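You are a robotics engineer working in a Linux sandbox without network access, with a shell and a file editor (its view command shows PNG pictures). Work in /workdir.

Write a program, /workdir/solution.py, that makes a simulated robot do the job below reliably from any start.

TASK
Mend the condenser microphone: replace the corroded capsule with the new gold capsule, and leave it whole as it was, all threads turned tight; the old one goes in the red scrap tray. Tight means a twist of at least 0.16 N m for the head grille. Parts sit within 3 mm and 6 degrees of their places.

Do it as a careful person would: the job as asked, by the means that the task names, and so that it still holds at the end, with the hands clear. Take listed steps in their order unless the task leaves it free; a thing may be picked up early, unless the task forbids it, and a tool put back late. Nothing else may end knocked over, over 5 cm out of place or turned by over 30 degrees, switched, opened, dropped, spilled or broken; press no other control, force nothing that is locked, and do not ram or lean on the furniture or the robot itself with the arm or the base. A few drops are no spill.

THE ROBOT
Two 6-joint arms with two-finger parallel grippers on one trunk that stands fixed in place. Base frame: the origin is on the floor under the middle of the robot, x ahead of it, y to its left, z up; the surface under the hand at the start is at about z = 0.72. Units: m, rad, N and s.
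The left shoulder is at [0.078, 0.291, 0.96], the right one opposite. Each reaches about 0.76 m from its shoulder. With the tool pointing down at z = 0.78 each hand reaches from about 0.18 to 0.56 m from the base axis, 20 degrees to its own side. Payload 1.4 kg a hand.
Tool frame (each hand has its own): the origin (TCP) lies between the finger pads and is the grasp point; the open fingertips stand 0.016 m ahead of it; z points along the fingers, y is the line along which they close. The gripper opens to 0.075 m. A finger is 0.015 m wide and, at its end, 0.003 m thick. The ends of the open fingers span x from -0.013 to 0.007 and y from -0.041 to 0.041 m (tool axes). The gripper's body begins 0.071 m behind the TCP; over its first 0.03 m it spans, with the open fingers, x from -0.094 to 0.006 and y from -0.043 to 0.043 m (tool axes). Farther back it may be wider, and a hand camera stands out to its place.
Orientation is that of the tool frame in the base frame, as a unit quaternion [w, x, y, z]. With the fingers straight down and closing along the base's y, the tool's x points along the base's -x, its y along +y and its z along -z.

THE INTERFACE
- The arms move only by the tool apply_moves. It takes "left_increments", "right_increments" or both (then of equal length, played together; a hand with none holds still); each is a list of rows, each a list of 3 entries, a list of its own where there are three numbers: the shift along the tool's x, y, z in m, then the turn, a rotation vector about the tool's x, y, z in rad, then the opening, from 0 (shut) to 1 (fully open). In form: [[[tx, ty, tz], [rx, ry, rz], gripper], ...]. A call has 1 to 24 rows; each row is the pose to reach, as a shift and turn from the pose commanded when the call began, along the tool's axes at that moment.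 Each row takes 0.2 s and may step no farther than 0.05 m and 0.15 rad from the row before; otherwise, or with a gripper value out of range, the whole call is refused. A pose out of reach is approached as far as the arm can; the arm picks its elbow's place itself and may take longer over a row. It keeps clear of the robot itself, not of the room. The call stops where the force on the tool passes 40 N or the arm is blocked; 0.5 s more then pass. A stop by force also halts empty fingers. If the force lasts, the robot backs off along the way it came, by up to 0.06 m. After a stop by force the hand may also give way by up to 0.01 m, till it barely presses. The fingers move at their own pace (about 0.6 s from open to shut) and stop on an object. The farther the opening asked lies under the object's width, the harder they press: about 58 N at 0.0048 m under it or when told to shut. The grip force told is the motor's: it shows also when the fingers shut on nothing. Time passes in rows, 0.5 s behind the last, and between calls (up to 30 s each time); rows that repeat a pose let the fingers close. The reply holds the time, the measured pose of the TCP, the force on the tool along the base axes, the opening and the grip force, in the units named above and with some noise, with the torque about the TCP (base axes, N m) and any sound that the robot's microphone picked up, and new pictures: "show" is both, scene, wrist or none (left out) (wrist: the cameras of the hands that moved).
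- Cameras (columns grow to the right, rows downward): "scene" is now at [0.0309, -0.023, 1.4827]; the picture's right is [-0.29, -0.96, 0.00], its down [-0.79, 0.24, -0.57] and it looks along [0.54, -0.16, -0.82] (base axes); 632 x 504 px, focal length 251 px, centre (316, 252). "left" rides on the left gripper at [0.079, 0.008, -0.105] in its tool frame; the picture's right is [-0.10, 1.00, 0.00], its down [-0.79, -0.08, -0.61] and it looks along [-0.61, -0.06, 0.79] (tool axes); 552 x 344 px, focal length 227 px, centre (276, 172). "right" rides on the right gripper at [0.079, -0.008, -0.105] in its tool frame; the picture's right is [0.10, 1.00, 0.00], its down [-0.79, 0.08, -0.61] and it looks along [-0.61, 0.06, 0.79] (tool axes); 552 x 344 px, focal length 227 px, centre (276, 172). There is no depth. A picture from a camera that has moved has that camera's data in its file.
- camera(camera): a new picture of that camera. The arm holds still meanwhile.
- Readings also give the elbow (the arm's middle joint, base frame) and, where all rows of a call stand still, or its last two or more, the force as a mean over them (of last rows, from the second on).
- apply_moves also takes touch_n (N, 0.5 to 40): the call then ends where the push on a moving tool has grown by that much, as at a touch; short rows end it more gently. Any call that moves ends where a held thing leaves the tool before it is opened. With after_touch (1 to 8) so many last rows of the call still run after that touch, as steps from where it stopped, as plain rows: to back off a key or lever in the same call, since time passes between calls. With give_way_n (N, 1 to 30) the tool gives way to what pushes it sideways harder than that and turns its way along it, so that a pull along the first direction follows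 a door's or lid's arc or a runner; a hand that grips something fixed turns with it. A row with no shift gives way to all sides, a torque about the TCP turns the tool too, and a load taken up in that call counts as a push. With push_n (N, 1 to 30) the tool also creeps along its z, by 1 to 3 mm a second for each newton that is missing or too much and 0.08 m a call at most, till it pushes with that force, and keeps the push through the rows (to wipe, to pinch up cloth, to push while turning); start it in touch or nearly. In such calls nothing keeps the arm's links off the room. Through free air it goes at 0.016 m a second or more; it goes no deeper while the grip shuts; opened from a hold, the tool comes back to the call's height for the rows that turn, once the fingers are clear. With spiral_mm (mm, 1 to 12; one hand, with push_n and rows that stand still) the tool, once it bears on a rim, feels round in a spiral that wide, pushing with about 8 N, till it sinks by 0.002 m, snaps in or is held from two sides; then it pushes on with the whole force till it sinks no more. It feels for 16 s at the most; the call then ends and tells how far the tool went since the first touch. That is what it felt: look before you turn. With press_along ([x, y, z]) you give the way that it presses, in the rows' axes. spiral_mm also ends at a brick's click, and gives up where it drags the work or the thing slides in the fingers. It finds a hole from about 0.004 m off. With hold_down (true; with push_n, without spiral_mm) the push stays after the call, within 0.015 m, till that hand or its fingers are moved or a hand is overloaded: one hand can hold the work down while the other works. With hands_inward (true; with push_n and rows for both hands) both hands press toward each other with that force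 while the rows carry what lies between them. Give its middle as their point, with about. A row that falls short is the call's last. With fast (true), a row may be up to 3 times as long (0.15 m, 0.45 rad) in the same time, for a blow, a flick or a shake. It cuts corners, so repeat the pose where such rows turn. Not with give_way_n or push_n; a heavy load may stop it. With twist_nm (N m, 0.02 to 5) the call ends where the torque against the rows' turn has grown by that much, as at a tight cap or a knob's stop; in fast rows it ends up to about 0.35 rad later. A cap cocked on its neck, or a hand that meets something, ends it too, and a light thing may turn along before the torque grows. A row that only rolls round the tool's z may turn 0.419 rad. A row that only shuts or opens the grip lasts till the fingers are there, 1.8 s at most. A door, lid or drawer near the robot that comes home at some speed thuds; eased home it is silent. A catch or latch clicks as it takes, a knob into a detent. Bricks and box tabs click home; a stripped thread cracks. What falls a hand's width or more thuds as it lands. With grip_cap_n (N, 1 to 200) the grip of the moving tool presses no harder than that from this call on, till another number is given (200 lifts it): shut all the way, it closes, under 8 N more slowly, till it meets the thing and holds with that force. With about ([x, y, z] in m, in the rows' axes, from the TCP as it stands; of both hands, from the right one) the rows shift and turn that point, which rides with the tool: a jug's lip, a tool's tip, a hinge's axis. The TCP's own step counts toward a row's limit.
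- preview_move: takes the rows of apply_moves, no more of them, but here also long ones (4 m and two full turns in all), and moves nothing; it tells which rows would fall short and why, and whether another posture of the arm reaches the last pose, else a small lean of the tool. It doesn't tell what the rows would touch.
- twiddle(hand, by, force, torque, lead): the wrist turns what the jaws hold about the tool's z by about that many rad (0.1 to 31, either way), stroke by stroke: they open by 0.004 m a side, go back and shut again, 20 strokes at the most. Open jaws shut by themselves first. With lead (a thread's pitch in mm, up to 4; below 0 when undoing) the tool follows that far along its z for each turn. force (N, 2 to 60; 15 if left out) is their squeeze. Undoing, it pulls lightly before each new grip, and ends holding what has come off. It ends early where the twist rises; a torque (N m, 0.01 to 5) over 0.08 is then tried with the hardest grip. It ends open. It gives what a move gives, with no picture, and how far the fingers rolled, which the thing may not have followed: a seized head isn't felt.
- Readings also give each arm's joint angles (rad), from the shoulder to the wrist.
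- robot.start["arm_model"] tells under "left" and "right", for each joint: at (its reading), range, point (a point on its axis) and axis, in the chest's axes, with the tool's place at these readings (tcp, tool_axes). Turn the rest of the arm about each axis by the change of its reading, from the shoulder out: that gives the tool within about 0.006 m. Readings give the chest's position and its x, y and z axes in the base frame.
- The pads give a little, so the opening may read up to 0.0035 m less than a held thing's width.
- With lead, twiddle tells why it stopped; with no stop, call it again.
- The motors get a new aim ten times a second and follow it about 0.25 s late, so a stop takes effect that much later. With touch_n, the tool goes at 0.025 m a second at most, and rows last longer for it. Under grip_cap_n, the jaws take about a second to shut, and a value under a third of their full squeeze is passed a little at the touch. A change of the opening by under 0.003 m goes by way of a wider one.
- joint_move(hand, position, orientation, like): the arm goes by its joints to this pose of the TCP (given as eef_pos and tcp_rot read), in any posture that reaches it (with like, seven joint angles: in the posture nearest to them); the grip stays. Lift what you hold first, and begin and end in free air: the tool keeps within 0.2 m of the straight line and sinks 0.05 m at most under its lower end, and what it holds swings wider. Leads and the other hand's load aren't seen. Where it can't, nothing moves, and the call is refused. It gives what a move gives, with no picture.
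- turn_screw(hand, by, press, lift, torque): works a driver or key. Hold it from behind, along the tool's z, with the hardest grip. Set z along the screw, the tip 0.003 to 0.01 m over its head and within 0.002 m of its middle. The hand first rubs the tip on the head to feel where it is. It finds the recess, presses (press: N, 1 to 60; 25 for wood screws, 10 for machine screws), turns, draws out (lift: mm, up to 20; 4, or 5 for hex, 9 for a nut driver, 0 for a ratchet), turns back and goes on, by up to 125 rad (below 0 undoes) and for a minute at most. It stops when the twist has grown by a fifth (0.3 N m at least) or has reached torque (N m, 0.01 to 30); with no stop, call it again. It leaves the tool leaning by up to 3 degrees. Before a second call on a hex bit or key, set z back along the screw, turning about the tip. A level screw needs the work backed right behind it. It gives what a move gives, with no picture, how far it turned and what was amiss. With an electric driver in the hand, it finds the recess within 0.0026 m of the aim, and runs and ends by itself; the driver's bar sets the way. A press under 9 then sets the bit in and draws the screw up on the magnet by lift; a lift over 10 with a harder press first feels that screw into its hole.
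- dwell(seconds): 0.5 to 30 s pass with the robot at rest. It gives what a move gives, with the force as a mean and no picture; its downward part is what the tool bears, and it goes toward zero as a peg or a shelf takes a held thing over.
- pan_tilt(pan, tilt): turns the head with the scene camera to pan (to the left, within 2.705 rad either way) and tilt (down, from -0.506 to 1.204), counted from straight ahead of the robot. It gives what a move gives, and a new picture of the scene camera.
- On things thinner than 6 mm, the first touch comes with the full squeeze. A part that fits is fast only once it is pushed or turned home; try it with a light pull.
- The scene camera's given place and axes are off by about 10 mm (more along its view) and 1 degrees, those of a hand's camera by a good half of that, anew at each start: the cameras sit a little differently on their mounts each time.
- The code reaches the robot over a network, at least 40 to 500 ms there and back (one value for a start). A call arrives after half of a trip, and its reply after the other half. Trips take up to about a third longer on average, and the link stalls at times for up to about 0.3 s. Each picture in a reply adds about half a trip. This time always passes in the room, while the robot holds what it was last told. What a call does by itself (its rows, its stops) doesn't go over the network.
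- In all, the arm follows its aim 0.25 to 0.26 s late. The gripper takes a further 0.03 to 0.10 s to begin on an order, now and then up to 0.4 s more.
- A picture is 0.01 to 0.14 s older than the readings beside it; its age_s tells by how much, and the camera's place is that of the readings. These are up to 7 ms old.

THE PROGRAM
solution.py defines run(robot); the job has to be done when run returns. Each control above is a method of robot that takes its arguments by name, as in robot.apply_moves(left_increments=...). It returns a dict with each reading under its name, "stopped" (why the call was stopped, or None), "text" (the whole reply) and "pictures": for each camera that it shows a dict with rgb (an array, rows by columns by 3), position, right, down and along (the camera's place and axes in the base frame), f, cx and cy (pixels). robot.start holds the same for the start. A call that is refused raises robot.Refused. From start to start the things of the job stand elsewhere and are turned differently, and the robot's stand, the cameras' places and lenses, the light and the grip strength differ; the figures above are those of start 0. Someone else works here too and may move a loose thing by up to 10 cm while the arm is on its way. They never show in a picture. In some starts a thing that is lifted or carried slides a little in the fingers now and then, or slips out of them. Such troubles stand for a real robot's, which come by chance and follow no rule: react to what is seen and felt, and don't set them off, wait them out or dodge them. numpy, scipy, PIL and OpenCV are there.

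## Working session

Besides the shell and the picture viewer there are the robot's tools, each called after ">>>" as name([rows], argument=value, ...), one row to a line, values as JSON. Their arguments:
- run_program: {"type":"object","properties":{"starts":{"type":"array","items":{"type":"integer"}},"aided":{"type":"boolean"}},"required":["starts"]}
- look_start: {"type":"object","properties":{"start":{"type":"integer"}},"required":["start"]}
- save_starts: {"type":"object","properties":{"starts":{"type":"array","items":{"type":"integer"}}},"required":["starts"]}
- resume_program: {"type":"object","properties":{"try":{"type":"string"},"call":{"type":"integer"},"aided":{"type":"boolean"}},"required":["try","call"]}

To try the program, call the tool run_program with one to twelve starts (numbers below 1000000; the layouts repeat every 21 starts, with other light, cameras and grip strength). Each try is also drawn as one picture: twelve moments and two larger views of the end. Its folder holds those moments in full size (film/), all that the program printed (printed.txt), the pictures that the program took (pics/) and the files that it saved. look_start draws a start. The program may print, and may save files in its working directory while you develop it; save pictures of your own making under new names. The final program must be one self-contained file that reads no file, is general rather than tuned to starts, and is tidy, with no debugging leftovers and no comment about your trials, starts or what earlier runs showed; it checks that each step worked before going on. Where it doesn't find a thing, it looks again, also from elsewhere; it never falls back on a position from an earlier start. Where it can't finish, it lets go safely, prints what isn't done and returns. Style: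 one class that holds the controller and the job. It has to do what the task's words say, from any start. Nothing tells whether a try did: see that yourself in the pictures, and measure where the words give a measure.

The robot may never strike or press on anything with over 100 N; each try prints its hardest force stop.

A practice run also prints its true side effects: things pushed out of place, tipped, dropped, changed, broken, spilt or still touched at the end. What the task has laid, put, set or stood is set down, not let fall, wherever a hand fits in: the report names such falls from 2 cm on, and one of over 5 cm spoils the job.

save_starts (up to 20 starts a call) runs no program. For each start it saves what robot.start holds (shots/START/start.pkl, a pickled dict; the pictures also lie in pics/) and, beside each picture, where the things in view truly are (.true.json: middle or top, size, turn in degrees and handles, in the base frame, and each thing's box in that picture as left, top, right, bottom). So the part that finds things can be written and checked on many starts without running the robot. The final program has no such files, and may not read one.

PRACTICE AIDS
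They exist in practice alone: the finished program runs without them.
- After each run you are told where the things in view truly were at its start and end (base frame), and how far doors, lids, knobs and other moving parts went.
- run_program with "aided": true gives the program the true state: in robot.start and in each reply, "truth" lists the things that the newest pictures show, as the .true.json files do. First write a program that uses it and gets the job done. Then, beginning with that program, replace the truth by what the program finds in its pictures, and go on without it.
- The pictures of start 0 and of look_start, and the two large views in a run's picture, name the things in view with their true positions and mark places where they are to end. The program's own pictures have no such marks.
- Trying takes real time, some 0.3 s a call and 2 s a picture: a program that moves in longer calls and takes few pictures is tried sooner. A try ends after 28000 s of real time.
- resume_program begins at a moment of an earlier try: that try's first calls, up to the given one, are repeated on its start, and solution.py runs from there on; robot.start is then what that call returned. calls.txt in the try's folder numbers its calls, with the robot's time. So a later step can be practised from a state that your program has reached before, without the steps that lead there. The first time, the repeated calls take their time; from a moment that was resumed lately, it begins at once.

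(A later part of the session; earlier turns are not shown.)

```bash
cd /workdir; cat sol/70_job.py
```

```text
    # ------------------------------------------------------------------ picking and placing

    def come_down(self, arm, q, rise, pivot=np.zeros(3)):
        """Glide in to these readings from about rise before them."""
        self.glide(arm, self.way_out(arm, q, rise, pivot)[::-1])

    def lift(self, arm, rise, upward=False):
        self.glide(arm, self.way_out(arm, self.joints(arm), rise, upward=upward)[1:])

    def reach_for(self, arm, thing, hold):
        q = self.solve(arm, *self.tool_pose(thing.p, thing.R, hold))
        if q is None:
            raise self.Setback(f"the {thing.name} is out of reach")
        return q

    def grasp(self, arm, thing):
        self.set_grip(arm, 0, thing.squeeze)
        if abs(self.state[arm.side + "_width"] - thing.width) > 0.0045:
            raise self.Setback(f"the fingers did not close on the {thing.name}")

    def take(self, arm, thing):
        """Note that the thing is now in the hand."""
        p, R = self.pose(arm)
        arm.hold = arm.grasped = Record(p=(thing.p - p) @ R, R=R.T @ thing.R, support=1.0)
        arm.load, thing.on = thing, "hand"

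    def let_go(self, arm, on, width):
        self.relax(arm)
        thing, pose = arm.load, self.held(arm, *self.pose(arm))
        thing.p, thing.R, thing.on, arm.load = pose.p, pose.R, on, None
        self.set_grip(arm, width)

    def close_on(self, arm, thing, hold, rise):
        """Come in over a thing, correct by sight and grasp it."""
        self.go(arm, self.way_out(arm, self.reach_for(arm, thing, hold), rise, hold.p)[-1], thing.opening)
        self.confirm(arm, thing)
        self.come_down(arm, self.reach_for(arm, thing, hold), rise, hold.p)
        for _ in range(3):
            view = self.confirm(arm, thing)
            q = self.reach_for(arm, thing, hold)
            if np.linalg.norm(((thing.p - view.tool_p) @ view.tool_R - hold.p) * [0.8, 1, 0.7]) < 0.002:
                break
            self.settle(arm, q, 0.0018, 2)
        self.grasp(arm, thing)

    def pick(self, arm, thing, hold):
        rise = 0.075 if thing is self.grille else 0.06
        self.close_on(arm, thing, hold, rise)
        self.take(arm, thing)
        self.lift(arm, rise)
        self.look(arm)

    def draw_near(self, arm):
        """Lift the microphone by its grille and stand it a little nearer."""
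        out = bearing(self.mic.p - arm.points[0])
        points = self.obstacles(arm, self.mic).data
        low = cKDTree(points[points[:, 2] < self.level + 0.026])
        shift = max((-0.035 * heading(out + angle) for angle in (0, 0.4, -0.4, 0.8, -0.8)),
                    key=lambda shift: min(low.query(self.mic.p + shift)[0], 0.07))
        self.close_on(arm, self.grille, Record(p=np.array([-0.008, 0, -0.006]), R=tool_axes(out, 0.45).T), 0.075)
        q = self.joints(arm)
        J = self.chain(arm, q)[2]
        up, over = (np.linalg.lstsq(J, np.r_[way, 0, 0, 0], rcond=None)[0] for way in (0.012 * UP, shift))
        up += MIC_WEIGHT * J[2] / STIFFNESS
        self.glide(arm, np.vstack([np.linspace(q + a, q + b, 7)[1:] for a, b in ((0, up), (up, up + over), (up + over, over))]))
        self.relax(arm)
        self.put(self.mic, Record(p=self.mic.p + shift, R=self.mic.R))
        self.set_grip(arm, FULL_OPEN)
        self.lift(arm, 0.075)
        self.confirm(arm, self.grille)

    def choose_plan(self, thing, goals):
        """The left arm's plan, unless it is poor and the right arm has a clearly better one."""
        left = self.plan(self.left, thing, goals)
        if left and left.cost < 2.5:
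            return left
        right = self.plan(self.arms["right"], thing, goals)
        return right if right and (not left or right.cost + 1.5 < left.cost) else left

    def bring(self, thing, goals, finish):
        """One leg of bringing a thing to one of its goals; finish(arm, goals) puts it there."""
        if thing.on != "hand":
            plan = self.choose_plan(thing, goals)
            if plan is None:
                (plan, goals), finish = self.plan_halfway(thing, goals), self.set_down
            self.take_over(plan.arm)
            self.pick(plan.arm, thing, plan.hold)
        arm = self.carrier()
        if arm.hold.support < FAIR_FIT or not self.best_goal(arm, thing, arm.hold, goals, self.obstacles(arm)):
            goals, finish = self.aside, self.set_down
        finish(arm, goals)

    def goal_for(self, arm, goals):
        goal = self.best_goal(arm, arm.load, arm.hold, goals, self.obstacles(arm))
        if goal is None:
            raise self.Setback(f"the {arm.load.name} cannot be put down as it is held")
        return goal

    def hover(self, arm, goals, rise):
        self.go(arm, self.way_out(arm, self.goal_for(arm, goals).q, rise)[-1])

    def land(self, arm, goals, on):
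        """Lower the load until it rests, let go and rise."""
        goal = self.goal_for(arm, goals)
        self.come_down(arm, self.way_out(arm, goal.q, 0.007)[-1], 0.045)
        self.look(arm)
        load = self.held(arm, *self.pose(arm))
        gap = (load.p + load.shape.skin @ load.R.T)[:, 2].min() - (goal.p + load.shape.skin @ goal.R.T)[:, 2].min()
        self.lower(arm, max(gap, 0) + 0.003)
        self.let_go(arm, on, min(arm.load.opening, arm.load.width + 0.02))
        self.lift(arm, 0.075)

    def set_down(self, arm, goals):
        thing = arm.load
        self.hover(arm, goals, 0.055)
        self.land(arm, goals, "table")
        thing.R = turn(UP * bearing(thing.R[:, 0])) if thing.R[2, 2] > 0.98 else thing.R
        self.confirm(arm, thing)

    def scrap(self, arm, goals):
        self.hover(arm, goals, 0.07)
        before = self.tray.p
        if not self.search_tray([self.look(arm)]) or np.linalg.norm(self.tray.p - before) > 0.025:
            self.find_tray()
            raise self.Setback("the scrap tray is not where it was")
        self.land(arm, goals, "lost")
        self.set_grip(arm, FULL_OPEN)
        if self.lies_in_tray([self.look(arm)]):
            self.old.on, self.old.p, self.old.home = "tray", None, True

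    # ------------------------------------------------------------------ fitting parts to the microphone

    def latched(self):
        """Whether a capsule was last heard to snap in rather than to pop out."""
        return self.heard.rfind("snap") > self.heard.rfind("pop")

    def off_axis(self, arm, q=None):
        """Where the foot of the load is in the microphone's own axes."""
        p, R = self.pose(arm, q)
        return (p + R @ self.foot(arm) - self.mic.p) @ self.mic.R

    def entry_joints(self, arm, goal, entry):
        """The readings at which the load, turned as at the goal, has its foot on the axis at the height entry."""
        p = self.mic.p + self.mic.R[:, 2] * entry - goal.R[:, 2] * arm.load.shape.skin[:, 2].min()
        q = self.solve(arm, *self.tool_pose(p, goal.R, arm.hold), goal.q)
        return goal.q if q is None else q

    def entry_miss(self, arm, entry):
        """By how much the foot would miss the axis if the shoulder alone lowered it to the height entry."""
        q = self.joints(arm)
        for _ in range(3):
            q[1] += (self.off_axis(arm, q)[2] - entry) / self.lever(arm, q)
        return self.off_axis(arm, q)[:2]

    def trim(self, arm, entry):
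        """Take out the last of the miss with the wrist alone."""
        wrist = np.array([0, 0, 0, 1, 1, 0])
        for _ in range(5):
            miss, q = self.entry_miss(arm, entry), self.joints(arm)
            if np.linalg.norm(miss) < 0.0009:
                break
            steps = np.array([(self.off_axis(arm, q + 0.001 * np.eye(6)[k]) - self.off_axis(arm, q)) / 0.001 for k in (1, 3, 4)])
            change = np.linalg.solve(steps.T, -np.r_[miss, 0.0])
            target = q + np.r_[0, 0, 0, change[1:], 0]
            self.shake_in(arm, np.where(wrist, target + (arm.command - q) / 2, arm.command), wrist)

    def line_up(self, arm, goals, entry):
        """Hold the load a little over the height entry, so that the shoulder will lower it onto the axis."""
        goal = self.goal_for(arm, goals)
        for _ in range(3):
            q = self.entry_joints(arm, goal, entry)
            self.settle(arm, q - SHOULDER * 0.009 / self.lever(arm, q), 0.002, 2)
            self.confirm(arm, self.mic)
            goal = goal if arm.load is self.grille else self.goal_for(arm, goals)
            twist = rotvec_of(self.held(arm, *self.pose(arm)).R.T @ goal.R)
            if (np.linalg.norm(self.entry_miss(arm, entry)) < 0.003 and self.off_axis(arm)[2] > entry + 0.003
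                    and np.linalg.norm(twist * [1, 1, arm.load is not self.grille]) < 0.035):
                break
        if arm.hold.support < FAIR_FIT:
            raise self.Setback(f"the {arm.load.name} cannot be made out in the fingers")
        self.trim(arm, entry)

    def approach_mic(self, arm, goals, rise, entry):
        """Look down on the microphone from above it, then bring the load near the height entry."""
        p, R = self.pose(arm, self.way_out(arm, self.goal_for(arm, goals).q, rise)[-1])
        lean = np.arccos(-R[2, 2])
        if lean > 0.6:
            steep = turn(unit(cross(UP, R[:, 2])) * (lean - 0.4)) @ R
            stance = self.stance(arm, p + 0.01 * UP, steep, arm.load.width, self.obstacles(arm))
            if stance:
                self.go(arm, stance.q)
                self.confirm(arm, self.mic)
        self.hover(arm, goals, rise)
        if lean <= 0.6:
            self.confirm(arm, self.mic)
        q = self.entry_joints(arm, self.goal_for(arm, goals), entry)
        self.come_down(arm, self.way_out(arm, q, 0.011)[-1], rise - 0.018)

    def enter(self, arm, goals, entry):
        """Lower the load's foot along the axis until it is in past the height entry, or rests on the rim."""
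        self.line_up(arm, goals, entry)
        self.lower(arm, self.off_axis(arm)[2] - entry + 0.006)

    def push_home(self, arm):
        for force in (4, 6, 9):
            self.press(arm, force)
            if self.latched() or self.off_axis(arm)[2] > SOCKET_TOP - 0.002:
                break
        return self.latched()

    def plug_in(self, arm, goals):
        self.approach_mic(arm, goals, 0.045, SOCKET_TOP)
        for _ in range(4):
            self.enter(arm, goals, SOCKET_TOP)
            if self.off_axis(arm)[2] > SOCKET_TOP - 0.004:
                self.press(arm, 2)
                self.wiggle(arm)
            if self.push_home(arm):
                break
            self.lift(arm, 0.014)
            self.confirm(arm, self.mic)
        else:
            raise self.Setback("the gold capsule does not go into its socket")
        self.let_go(arm, "mic", self.gold.opening)
        self.lift(arm, 0.04)
        self.confirm(arm, self.gold)
        turned = wrap(bearing(self.gold.R[:, 1]) - self.facing, np.pi)
        self.gold.home = abs(turned) < 0.06

    def put_on(self, arm, goals):
        """Set the grille on the boss, and keep hold of it until its thread has caught."""
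        self.approach_mic(arm, goals, 0.075, BOSS_TOP)
        for attempt in range(3):
            self.enter(arm, goals, BOSS_TOP)
            self.press(arm, 5)
            if attempt or self.off_axis(arm)[2] > THREAD_START - 0.001:
                self.feel_round(arm)
            self.press(arm, 3)
            self.wound, start = 0.0, arm.command[5]
            self.screw(arm, max(start - 1.5, -1.95))
            if not self.comes_free(arm):
                return self.let_go(arm, "thread", FULL_OPEN)
            self.roll(arm, start)
            self.lift(arm, 0.006)
        raise self.Setback("the grille does not go onto its thread")

    # ------------------------------------------------------------------ the thread

    def turning_joints(self, arm):
        """The readings, at no roll, that put the wrist's roll axis on the microphone's."""
        R = tool_axes(bearing(self.mic.p - arm.points[0]))
        q = self.solve(arm, self.mic.p + self.mic.R[:, 2] * GRILLE_SEAT - R @ ROLL_AXIS, R)
        if q is None:
            raise self.Trouble("the microphone stands out of reach")
        return q * (1 - ROLL)

    def off_grille(self, arm):
        """How far the wrist's roll axis is from its place for turning the grille."""
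        p, R = self.pose(arm)
        return p + R @ ROLL_AXIS - self.mic.p - self.mic.R[:, 2] * GRILLE_SEAT

    def straddle(self, arm):
        """Bring the open fingers round the grille on the microphone."""
        if np.linalg.norm(self.off_grille(arm)) > 0.015:
            self.take_over(arm)
            self.go(arm, self.way_out(arm, self.turning_joints(arm), 0.075, ROLL_AXIS)[-1], FULL_OPEN)
            self.confirm(arm, self.grille)
            self.come_down(arm, self.turning_joints(arm), 0.075, ROLL_AXIS)
        else:
            self.swing(arm, 0.0)
        self.confirm(arm, self.mic)
        self.settle(arm, self.turning_joints(arm))

    def roll(self, arm, angle, step=0.138, **options):
        """Turn the wrist alone, to this angle."""
        count = 1 + int(abs(angle - arm.command[5]) / step)
        path = np.linspace(arm.command, arm.command * (1 - ROLL) + ROLL * angle, count + 1)[1:]
        return self.play(arm, path, about=ROLL_AXIS.tolist(), **options)

    def screw(self, arm, angle, *arguments, **options):
        """Roll with the grille in the fingers, keeping count of how far it is on its thread."""
        before = self.joints(arm)[5]
        reply = self.roll(arm, angle, *arguments, **options)
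        self.wound += before - self.joints(arm)[5]
        return reply

    def swing(self, arm, angle):
        if arm.grip < 1:
            self.set_grip(arm, FULL_OPEN)
        self.roll(arm, angle, 0.35, fast=True)

    def grip_anew(self, arm, angle):
        self.swing(arm, angle)
        if np.linalg.norm(self.off_grille(arm) / [0.006, 0.006, 0.003]) > 1:
            self.settle(arm, self.turning_joints(arm) + ROLL * angle, 0.0015, 2)
        self.grasp(arm, self.grille)

    def comes_free(self, arm):
        """Pull lightly on the grille by the shoulder, and tell whether it follows."""
        self.relax(arm)
        rest, lever, height = arm.command, self.lever(arm, arm.command), self.off_grille(arm)[2]
        for share in (0.4, 0.7, 1.0):
            pull = min(5.5 * lever / STIFFNESS[1], 0.012 / lever)
            self.play(arm, [rest - SHOULDER * (FRICTION[1] + share * pull)] * 2)
            if self.off_grille(arm)[2] > height + 0.0032:
                return True
        self.play(arm, [rest] * 2)
        return False

    def unscrew(self):
        arm = self.left
        for _ in range(3):
            if np.linalg.norm((self.mic.p - arm.points[0])[:2]) > EASY_REACH:
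                self.draw_near(arm)
        self.straddle(arm)
        self.wound, self.jammed = min(self.wound, THREAD_TURN), False
        while self.wound > -THREAD_TURN:
            self.grip_anew(arm, -1.9)
            if self.wound < 1.3:
                self.screw(arm, 0.0)
                if self.comes_free(arm):
                    break
            self.screw(arm, 1.9)
        else:
            raise self.Trouble("the grille does not come off")
        self.grille.p, self.grille.R = self.mic.p + UP * (self.grille.seat + 0.004), np.eye(3)
        self.grille.p[:2] += self.off_grille(arm)[:2] / 2
        self.take(arm, self.grille)
        self.lift(arm, 0.066)
        self.confirm(arm, self.old if self.old.on == "mic" else self.mic)
        if self.facing is None:
            self.facing = bearing(self.old.R[:, 1])

    def screw_down(self):
        """Turn the grille home: briskly while its thread runs free, slowly near the end."""
        arm, tight = self.left, False
        self.straddle(arm)
        while not tight and self.wound < THREAD_TURN + 3:
            if arm.grip == 1 or arm.command[5] < -1.6:
                self.grip_anew(arm, 1.65)
            free = THREAD_TURN - 0.6 - self.wound
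            span, step, limit = (free, 0.138, 0.25) if free > 0.2 else (0.85, 0.036, 0.13)
            stopped = self.screw(arm, max(self.joints(arm)[5] - span, -1.65), step, twist_nm=limit)["stopped"]
            if stopped or self.wound > THREAD_TURN + 0.2:
                tight = self.tighten(arm)
        self.swing(arm, 0.0)
        self.lift(arm, 0.075)
        view = self.look(arm)
        self.jammed = not tight or (self.track(self.mic, view) and self.track_rider(self.grille, view)
                                    and (self.grille.p - self.mic.p) @ self.mic.R[:, 2] > GRILLE_SEAT + 0.0025)
        if self.jammed:
            raise self.Setback("the grille is not tight on its seat")
        self.grille.home = True

    def tighten(self, arm):
        """Wind the wrist's spring up against the grille in small steps, and tell whether it came tight.

        The hand bears down a little meanwhile, so that the microphone holds still on the table."""
        self.press(arm, 3)
        firm = 0
        for _ in range(13):
            self.screw(arm, self.joints(arm)[5] - 0.097)
            self.play(arm, [arm.command])
            twist = STIFFNESS[5] * (self.joints(arm)[5] - arm.command[5] - FRICTION[5])
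            firm += twist > TIGHT and self.wound > THREAD_TURN - 0.3
            if not 0.1 < twist < DEAD_STOP or firm == 8:
                break
        self.relax(arm)
        return twist >= DEAD_STOP or firm == 8

    # ------------------------------------------------------------------ the job

    def survey(self):
        right = self.arms["right"]
        self.travel(right, self.park_joints(right))
        views = self.calibrate(self.left)
        for rise in (0.0, -0.01, 0.01):
            self.level = TABLE + rise
            guess = self.search(self.mic, views)
            if guess:
                break
        else:
            raise self.Trouble("the microphone cannot be found")
        self.put(self.mic, self.fit(guess, guess.views, [0.01] * 3 + [0.005] * 3))
        self.level = self.mic.p[2]
        self.grille.p, self.old.p = self.mic.p + UP * GRILLE_SEAT, self.mic.p + UP * CAPSULE_SEAT
        self.note_facing(views)
        guess = self.search(self.gold, views)
        if guess:
            self.put(self.gold, guess)
        self.search_tray(views)
        self.map_table(self.left, views)

    def advance(self):
        """Do what the job needs next."""
        lost = [thing for thing in self.things if thing.on == "lost"]
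        self.gold.home &= self.latched()
        if lost and (lost[0] is self.mic or not self.carrier()):
            self.find(lost[0])
        elif self.tray.p is None:
            self.find_tray()
        elif self.grille.on == "thread" and self.gold.home and not self.jammed:
            self.screw_down()
        elif self.grille.on == "thread":
            self.unscrew()
        elif self.gold.home:
            self.bring(self.grille, self.on_boss, self.put_on)
        elif self.grille.on in ("hand", "mic"):
            self.bring(self.grille, self.aside, self.set_down)
        elif not self.old.home:
            self.bring(self.old, self.in_tray, self.scrap)
        else:
            self.bring(self.gold, self.in_socket, self.plug_in)

    def retreat(self):
        """Take a hand that is down among the things up and out of them."""
        for arm in self.arms.values():
            if not arm.load and arm.grip < 0.1:
                self.set_grip(arm, FULL_OPEN)
            for upward in (False, True):
                depth = self.level + 0.2 - self.pose(arm)[0][2]
                if depth > 0.01:
                    self.lift(arm, depth if upward else min(depth, 0.06), upward)

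    def stand_clear(self):
        self.retreat()
        if self.carrier():
            self.set_down(self.carrier(), self.aside)
        for arm in self.arms.values():
            if arm.calibrated:
                self.go(arm, self.park_joints(arm), FULL_OPEN)

    def work(self):
        self.survey()
        setbacks = 0
        for _ in range(40):
            try:
                if self.doubt:
                    self.retreat()
                self.advance()
                self.doubt = 0
            except self.Setback as setback:
                self.doubt, setbacks = self.doubt + 0.5, setbacks + 1
                if self.doubt > 3 or setbacks > 12:
                    raise
                print(f"Trying again: {setback}.")
            if self.grille.home:
                return

    def mend(self):
        for step in (self.work, self.stand_clear):
            try:
                step()
            except (self.Trouble, self.robot.Refused) as trouble:
                print(f"Stopping: {trouble}.")
        for thing, task in ((self.old, "in the scrap tray"), (self.gold, "seated"), (self.grille, "screwed back on tight")):
            print(f"The {thing.name} is {task}." if thing.home else f"Not done: the {thing.name} is not {task}.")
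```

```bash
cd /workdir; cat sol/30_calib.py sol/40_fit.py
```

```text
    # ------------------------------------------------------------------ self-calibration

    def view_of(self, camera, reply):
        """A picture with the best known place of its camera."""
        picture = reply["pictures"][camera]
        view = Record(camera=camera, rgb=np.asarray(picture["rgb"]), f=picture["f"],
                      centre=np.array([picture["cx"], picture["cy"]], float),
                      q=self.joints(self.arms[camera], reply), width=reply[camera + "_width"], load=[])
        self.place_view(view)
        return view

    def place_view(self, view):
        arm = self.arms[view.camera]
        view.tool_p, view.tool_R = self.pose(arm, view.q)
        view.p, view.R = view.tool_p + view.tool_R @ arm.camera_at, view.tool_R @ arm.camera_axes

    @staticmethod
    def project(view, points):
        local = (points - view.p) @ view.R
        return view.centre + view.f * local[..., :2] / np.maximum(local[..., 2:], 1e-3)

    @staticmethod
    def local_rays(view, pixels):
        flat = (np.asarray(pixels, float) - view.centre) / view.f
        return unit(np.concatenate([flat, np.ones_like(flat[..., :1])], -1))

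    def find_fingertips(self, arm, views):
        """The tips of the open fingers in the hand's pictures, and a mask of the gripper."""
        light = np.percentile([view.rgb.mean(2) for view in views], 80, axis=0).astype(np.float32)
        mounted = Record(p=arm.camera_at, R=arm.camera_axes, f=views[0].f, centre=views[0].centre)
        tips, levels = [], []
        for u, v in self.project(mounted, FINGERTIP * [[1, -1, 1], [1, 1, 1]]).astype(int):
            patch = cv2.resize(light[v - 35:v + 45, u - 45:u + 45], None, fx=4, fy=4, interpolation=cv2.INTER_LINEAR)
            levels.append((np.percentile(patch, 3) + np.percentile(patch, 70)) / 2)
            labels, _ = ndimage.label(patch < levels[-1])
            finger = np.bincount(labels[-1], minlength=2)[1:].argmax() + 1
            rows, columns = np.nonzero(labels == finger)
            if len(rows) == 0:
                raise self.Trouble(f"the {arm.side} camera does not show its fingers")
            end = rows < rows.min() + 8
            tips.append([u - 45 + (columns[end].mean() + 0.5) / 4, v - 35 + rows.min() / 4])
        gripper = cv2.dilate((light < np.mean(levels)).astype(np.uint8), np.ones((9, 9), np.uint8))
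        return np.array(tips), gripper

    def match_views(self, views, gripper):
        """Pairs of rays that meet the same spot of the room from two views."""
        sift = cv2.SIFT_create(1500, contrastThreshold=0.015)
        rays, marks = [], []
        for view in views:
            keys, mark = sift.detectAndCompute(cv2.cvtColor(view.rgb, cv2.COLOR_RGB2GRAY), 1 - gripper)
            mark = np.zeros((0, 128), np.float32) if mark is None else mark
            rays.append(self.local_rays(view, np.array([key.pt for key in keys]).reshape(-1, 2) + 0.25))
            marks.append(np.sqrt(mark / mark.sum(1, keepdims=True)))
        matches = []
        for a in range(len(views)):
            for b in range(a):
                if min(len(rays[a]), len(rays[b])) < 20:
                    continue
                likeness = marks[a] @ marks[b].T
                best = likeness.argmax(1)
                second, first = np.sqrt(np.maximum(2 - 2 * np.partition(likeness, -2, 1)[:, -2:], 0)).T
                keep = (likeness.argmax(0)[best] == np.arange(len(best))) & (first < 0.75 * second)
                ra, rb = rays[a][keep], rays[b][best[keep]]
                normal = unit(cross(views[b].p - views[a].p, ra @ views[a].R.T))
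                keep = np.abs((normal * (rb @ views[b].R.T)).sum(1)) < 0.15
                ra, rb = ra[keep], rb[keep]
                if len(ra) < 15:
                    continue
                _, agree = cv2.findEssentialMat(ra[:, :2] / ra[:, 2:], rb[:, :2] / rb[:, 2:], np.eye(3),
                                                cv2.RANSAC, 0.999, 1.0 / views[a].f)
                if agree is not None and agree.sum() >= 12:
                    keep = np.flatnonzero(agree)
                    keep = keep[::1 + len(keep) // 120]
                    matches.append((a, b, ra[keep], rb[keep]))
        return matches

    def fit_calibration(self, arm, views):
        """Joint offsets and camera mount that make the views agree; returns the agreeing share."""
        tips, gripper = self.find_fingertips(arm, views)
        matches = self.match_views(views, gripper)
        if len(matches) < len(views):
            return 0.0
        f = views[0].f
        spread = np.r_[0.002, 0.012, 0.012, 0.04, 0.04, 0.04, [0.005] * 3, [0.008] * 3,
                       np.tile([0.0008, 0.0012, 0.0012, 0.002, 0.002, 0.002], len(views))]

        def mount(x):
            return arm.camera_at + x[6:9], turn(x[9:12]) @ arm.camera_axes

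        def misses(x):
            at, axes = mount(x)
            cameras = []
            for view, slack in zip(views, x[12:].reshape(-1, 6)):
                p, R = self.chain(arm, view.q + x[:6] + slack)[:2]
                cameras.append((p + R @ at, R @ axes))
            out = []
            for a, b, ra, rb in matches:
                base = cameras[b][0] - cameras[a][0]
                ra, rb = ra @ cameras[a][1].T, rb @ cameras[b][1].T
                na, nb = cross(base, ra), cross(base, rb)
                out.append(f * (na * rb).sum(1) / np.sqrt((na ** 2).sum(1) + (nb ** 2).sum(1) + 1e-6))
            return np.concatenate(out)

        def residuals(z, scale):
            x = np.r_[z, np.zeros(len(spread) - len(z))] * spread
            at, axes = mount(x)
            mounted = Record(p=at, R=axes, f=f, centre=views[0].centre)
            tip_miss = self.project(mounted, FINGERTIP * [[1, -1, 1], [1, 1, 1]]) - tips
            miss = misses(x) / scale
            return np.r_[np.sign(miss) * np.sqrt(np.log1p(miss ** 2)) * 0.6, tip_miss.ravel() / 0.3, z]

        z = np.zeros(12)
        for scale in (6.0, 1.5):
            z = least_squares(residuals, z, args=(scale,), max_nfev=15).x
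        z = least_squares(residuals, np.r_[z, np.zeros(len(spread) - 12)], args=(0.4,), max_nfev=10).x
        x = z * spread
        agreeing = np.mean(np.abs(misses(x)) < 0.7)
        if agreeing > 0.75:
            arm.offsets, (arm.camera_at, arm.camera_axes) = x[:6], mount(x)
            arm.calibrated = True
            for view in views:
                self.place_view(view)
            arm.landmarks = np.vstack([self.triangulate(views[a], views[b], ra, rb) for a, b, ra, rb in matches])
        return agreeing

    @staticmethod
    def triangulate(first, second, first_rays, second_rays):
        """The spots where well separated pairs of rays meet."""
        a, b, base = first_rays @ first.R.T, second_rays @ second.R.T, second.p - first.p
        normal = cross(a, b)
        size = np.linalg.norm(normal, axis=1) + 1e-9
        depth = (cross(base, b) * normal).sum(1) / size ** 2
        return (first.p + depth[:, None] * a)[(size > 0.15) & (depth > 0.05) & (np.abs(normal @ base) < 0.003 * size)]

    def table_colour(self, views):
        spots = lattice(np.arange(0.28, 0.56, 0.01), np.arange(-0.4, 0.45, 0.01), [TABLE])
        colours = np.vstack([self.sample(view.rgb, pixels)[(pixels[:, 1] < 0.85 * view.centre[1]) & np.all(
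            (pixels > 2) & (pixels < 2 * view.centre - 2), axis=1)] for view in views for pixels in [self.project(view, spots)]])
        return np.maximum(np.median(colours, axis=0), 5)

    def survey_joints(self, arm, x, y, z, yaw, lean):
        sign = 1 if arm.side == "left" else -1
        return self.solve(arm, np.array([x, sign * y, z]), tool_axes(sign * yaw, lean))

    def calibrate(self, arm):
        """Look round from above the table and learn where the hand and its camera truly are."""
        views = []
        for rise in (0.0, 0.03):
            for x, y, z, yaw, lean in SURVEY:
                q = self.survey_joints(arm, x, y, z + rise, yaw, lean)
                if q is not None:
                    views.append(self.view_of(arm.side, self.travel(arm, q, hold=3, grip=1.0, show="wrist")))
            if self.fit_calibration(arm, views) > 0.75:
                arm.white = self.table_colour(views)
                return [self.develop(view) for view in views]
        raise self.Trouble(f"the {arm.side} hand could not be calibrated")

    # ------------------------------------------------------------------ fitting shapes to pictures

    @staticmethod
    def make_shape(frustums):
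        surfaces, first, last, *ends = zip(*frustums)
        start, end = (np.array([UP * spot if np.isscalar(spot) else spot for spot in spots]) for spots in ends)
        length, axes = np.linalg.norm(end - start, axis=1), unit(end - start)
        skin = []
        for a, b, axis, near, far in zip(start, end, axes, first, last):
            across = unit(cross(axis, np.array([1.0, 0, 0])))
            for share in np.linspace(0, 1, 2 + int(np.linalg.norm(b - a) / 0.012)):
                radius = near + (far - near) * share
                skin += [a + (b - a) * share + turn(axis * angle) @ across * radius
                         for angle in np.linspace(0, 2 * np.pi, 8 if radius < 0.012 else 20, endpoint=False)]
        return Record(start=start, axis=axes, length=length, radius=np.array(first), skin=np.array(skin),
                      round=np.all(axes[:, 2] > 0.99),
                      slope=(np.array(last) - first) / length, tone=np.array([TONES[name] for name in surfaces]))

    def make_thing(self, name, frustums, stain, rests, heart=0.0, on="lost", **handling):
        """heart is the height over its origin at which the thing shows its stain best."""
        return Record(name=name, shape=self.make_shape(frustums), stain=stain, rests=rests, heart=heart,
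                      p=None, R=np.eye(3), on=on, home=False, **handling)

    def develop(self, view):
        """Add to a view its colours relative to the table's, their gradients, and where the hand hides it."""
        height, width = view.rgb.shape[:2]

        def distance_from(*solids):
            mask = np.ones((height, width), np.uint8)
            for corners in solids:
                pixels = self.project(view, view.tool_p + corners @ view.tool_R.T) - 0.5
                cv2.fillConvexPoly(mask, cv2.convexHull(np.round(pixels).astype(np.int32)), 0)
            return cv2.distanceTransform(mask, cv2.DIST_L2, 3) - cv2.distanceTransform(1 - mask, cv2.DIST_L2, 3)

        finger = FINGER + [0, view.width / 2, 0]
        view.off_palm = distance_from(PALM)
        view.off_hand = distance_from(PALM, finger, finger * [1, -1, 1])
        view.colour = cv2.GaussianBlur((view.rgb / self.arms[view.camera].white).astype(np.float32), (0, 0), 0.6)
        tones = view.colour @ np.float32([[1 / 3, 1], [1 / 3, 0], [1 / 3, -1]])
        view.slopes = np.dstack([cv2.Scharr(tones, -1, 1, 0, scale=1 / 32), cv2.Scharr(tones, -1, 0, 1, scale=1 / 32)])
        view.soft_slopes = 1.5 * cv2.GaussianBlur(view.slopes, (0, 0), 1.3)
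        return view

    @staticmethod
    def sample(image, pixels):
        """The image's values at these places; 0 outside it."""
        flat = np.clip(pixels.reshape(-1, 2) - 0.5, -9, 9999).astype(np.float32)
        grid = np.pad(flat, ((0, 1024 - len(flat) % 1024), (0, 0))).reshape(-1, 1024, 2)
        values = cv2.remap(image, grid, None, cv2.INTER_LINEAR).reshape(-1, *image.shape[2:])
        return values[:len(flat)].reshape(pixels.shape[:-1] + image.shape[2:])

    @staticmethod
    def cast(things, eye, rays):
        """Distance and tone of the first surface that each ray meets (inf and the table's if none)."""
        depths, tones = [np.full((len(rays), 1), 9.0)], [[TONES["table"]]]
        for thing in things:
            shape = thing.shape
            origin, way = (eye - thing.p) @ thing.R - shape.start, rays @ thing.R
            level, climb = (origin * shape.axis).sum(1), way @ shape.axis.T + 1e-9
            radius, flare = shape.radius + shape.slope * level, shape.slope * climb
            a = 1 - climb ** 2 - flare ** 2 + 1e-9
            b = way @ origin.T - level * climb - radius * flare
            c = (origin ** 2).sum(1) - level ** 2 - radius ** 2
            t = np.array([(-b - np.sqrt(np.maximum(b * b - a * c, 0))) / a, -level / climb, (shape.length - level) / climb])
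            inside = (t > 0) & (np.abs(level + t * climb - shape.length / 2) < shape.length / 2 + 1e-6)
            depths.append(np.where(inside & ((a * t + 2 * b) * t + c < 1e-9), t, np.inf).min(0))
            tones.append(shape.tone)
        depths = np.hstack(depths)
        return depths.min(1), np.vstack(tones)[depths.argmin(1)]

    def outline(self, view, thing, others, spacing=2.0):
        """The visible edges of a thing: points in its own frame, their normals and the contrast across them."""
        shape, eye = thing.shape, (view.p - thing.p) @ thing.R
        points, tangents = [], []
        for start, axis, length, radius, slope in zip(shape.start, shape.axis, shape.length, shape.radius, shape.slope):
            level = (eye - start) @ axis
            toward = eye - start - level * axis + 1e-7
            u, v = unit(toward), unit(cross(axis, toward))
            pitch = spacing * np.linalg.norm(eye - start) / view.f
            for s in (0, length):
                count = 6 + int(2 * np.pi * (radius + slope * s) / pitch)
                angle = np.arange(count)[:, None] * 2 * np.pi / count
                points.append(start + s * axis + (radius + slope * s) * (np.cos(angle) * u + np.sin(angle) * v))
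                tangents.append(np.cos(angle) * v - np.sin(angle) * u)
            cosine = (radius + slope * level) / np.linalg.norm(toward)
            for side in (-1, 1) if abs(cosine) < 1 else ():
                out = cosine * u + side * np.sqrt(1 - cosine ** 2) * v
                s = np.arange(pitch / 2, length, pitch)[:, None]
                points.append(start + s * axis + (radius + slope * s) * out)
                tangents.append(np.tile(axis + slope * out, (len(s), 1)))
        points, tangents = np.vstack(points), np.vstack(tangents)
        spots = thing.p + points @ thing.R.T
        pixels = self.project(view, spots)
        along = unit(self.project(view, spots + 1e-4 * tangents @ thing.R.T) - pixels)
        normals = along[:, ::-1] * [1, -1]
        probes = np.vstack([pixels - 0.6 * normals, pixels, pixels + 0.6 * normals])
        depth, tone = self.cast([thing, *others, *view.load], view.p, self.local_rays(view, probes) @ view.R.T)
        depth, tone = depth.reshape(3, -1), tone.reshape(3, -1, 3)
        off_hand = self.sample(view.off_hand, pixels)
        in_tool = (spots - view.tool_p) @ view.tool_R
        before_finger = (off_hand < -3) & (np.abs(in_tool[:, 1]) < view.width / 2) & (in_tool[:, 2] < 0.04)
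        tone[(depth > 8) & before_finger] = TONES["black"]
        contrast, either_way = (tone[2] - tone[0])[:, :2], tone[2, :, 2] != tone[0, :, 2]
        contrast[either_way] = 0.3, 0
        contrast[:, 0] *= np.where(np.abs(contrast[:, 1]) > 0.3, 0.3, 1)
        size = np.linalg.norm(contrast, axis=1)
        before_finger &= np.abs(contrast[:, 1]) > 0.3
        keep = ((depth[1] > np.linalg.norm(spots - view.p, axis=1) - 0.0015) & (size > 0.25)
                & ((off_hand > 2.5) | before_finger) & (self.sample(view.off_palm, pixels) > 2.5))
        probe = (normals[:, :, None] * unit(contrast)[:, None, :]).reshape(-1, 4)
        return Record(points=points[keep], normals=normals[keep], probe=probe[keep], either_way=either_way[keep],
                      weight=np.minimum(size[keep] / 0.6, 1))

    def find_edges(self, view, edges, pixels, reach):
        """How far along its normal the picture's edge lies from each point, and how clear it is (0 to 1)."""
        offsets = np.arange(-reach - 0.5, reach + 0.6, 0.5)
        normals = edges.normals[:, None, None]
        grid = pixels[:, None, None] + offsets[:, None, None] * normals + np.arange(-2, 3)[:, None] * normals[..., ::-1] * [1, -1]
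        slope = (self.sample(view.soft_slopes if reach > 3 else view.slopes, grid).mean(2) * edges.probe[:, None]).sum(2)
        slope = np.where(edges.either_way[:, None], np.abs(slope), slope)
        middle = slope[:, 1:-1]
        peaks = np.where((middle >= slope[:, :-2]) & (middle > slope[:, 2:]), middle, 0)
        best = (peaks * np.exp(-(offsets[1:-1] / reach) ** 2)).argmax(1)
        rows = np.arange(len(best))
        left, top, right = (slope[rows, best + k] for k in range(3))
        shift = np.clip((right - left) / np.maximum(2 * top - left - right, 1e-6) / 4, -0.25, 0.25)
        return offsets[best + 1] + shift, np.clip((peaks[rows, best] - 0.02) / 0.04, 0, 1)

    def fit(self, thing, views, slack, others=(), axes=np.eye(3)):
        """A copy of the thing moved onto its edges in the views; slack is the doubt in its place and turn."""
        thing = Record(**vars(thing))
        p0, R0, frame = thing.p, thing.R, np.kron(np.eye(2), axes)
        for reach in (5, 3, 2, 2):
            found = []
            for view in views:
                edges = self.outline(view, thing, others)
                if len(edges.points):
                    pixels = self.project(view, thing.p + edges.points @ thing.R.T)
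                    offset, clarity = self.find_edges(view, edges, pixels, reach)
                    found.append((view, edges, (pixels * edges.normals).sum(1) + offset, clarity))
            thing.support, thing.seen = 0.0, sum(edges.weight.sum() for _, edges, _, _ in found)
            for _ in range(4 if found else 0):
                normal = frame @ np.diag(np.power(slack, -2.0)) @ frame.T
                pull = normal @ np.r_[p0 - thing.p, rotvec_of(R0 @ thing.R.T)]
                thing.support = 0.0
                for view, edges, target, clarity in found:
                    arms = edges.points @ thing.R.T
                    local = (thing.p + arms - view.p) @ view.R
                    flat = (local[:, :2] / local[:, 2:] * edges.normals).sum(1)
                    miss = target - edges.normals @ view.centre - view.f * flat
                    by_shift = view.f / local[:, 2:] * np.c_[edges.normals, -flat] @ view.R.T
                    J = np.c_[by_shift, cross(arms, by_shift)]
                    weight = edges.weight * clarity / (1 + (miss / (0.35 * reach)) ** 2) ** 2
                    normal, pull = normal + J.T @ (J * weight[:, None]), pull + J.T @ (weight * miss)
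                    thing.support += (edges.weight * clarity)[np.abs(miss) < 1.2].sum() / (thing.seen + 5)
                step = np.linalg.solve(normal, pull)
                thing.p, thing.R = thing.p + step[:3], turn(step[3:]) @ thing.R
            if thing.shape.round:
                thing.R = turn(cross(R0[:, 2], thing.R[:, 2])) @ R0
        return thing

    def slide(self, thing, views, shifts, others=()):
        """The shift that lays the thing's edges best on the views', and a score for it."""
        scores, total = np.zeros(len(shifts)), 5.0
        for view in views:
            edges = self.outline(view, thing, others, spacing=3.0)
            pixels = self.project(view, (thing.p + edges.points @ thing.R.T) + shifts[:, None])
            slope = (self.sample(view.soft_slopes, pixels) * edges.probe).sum(2)
            slope = np.where(edges.either_way, np.abs(slope), slope)
            scores += np.clip(slope / 0.1, -0.5, 1) * (self.sample(view.off_hand, pixels) > 2) @ edges.weight
            total += edges.weight.sum()
        return shifts[scores.argmax()], scores.max() / total
```

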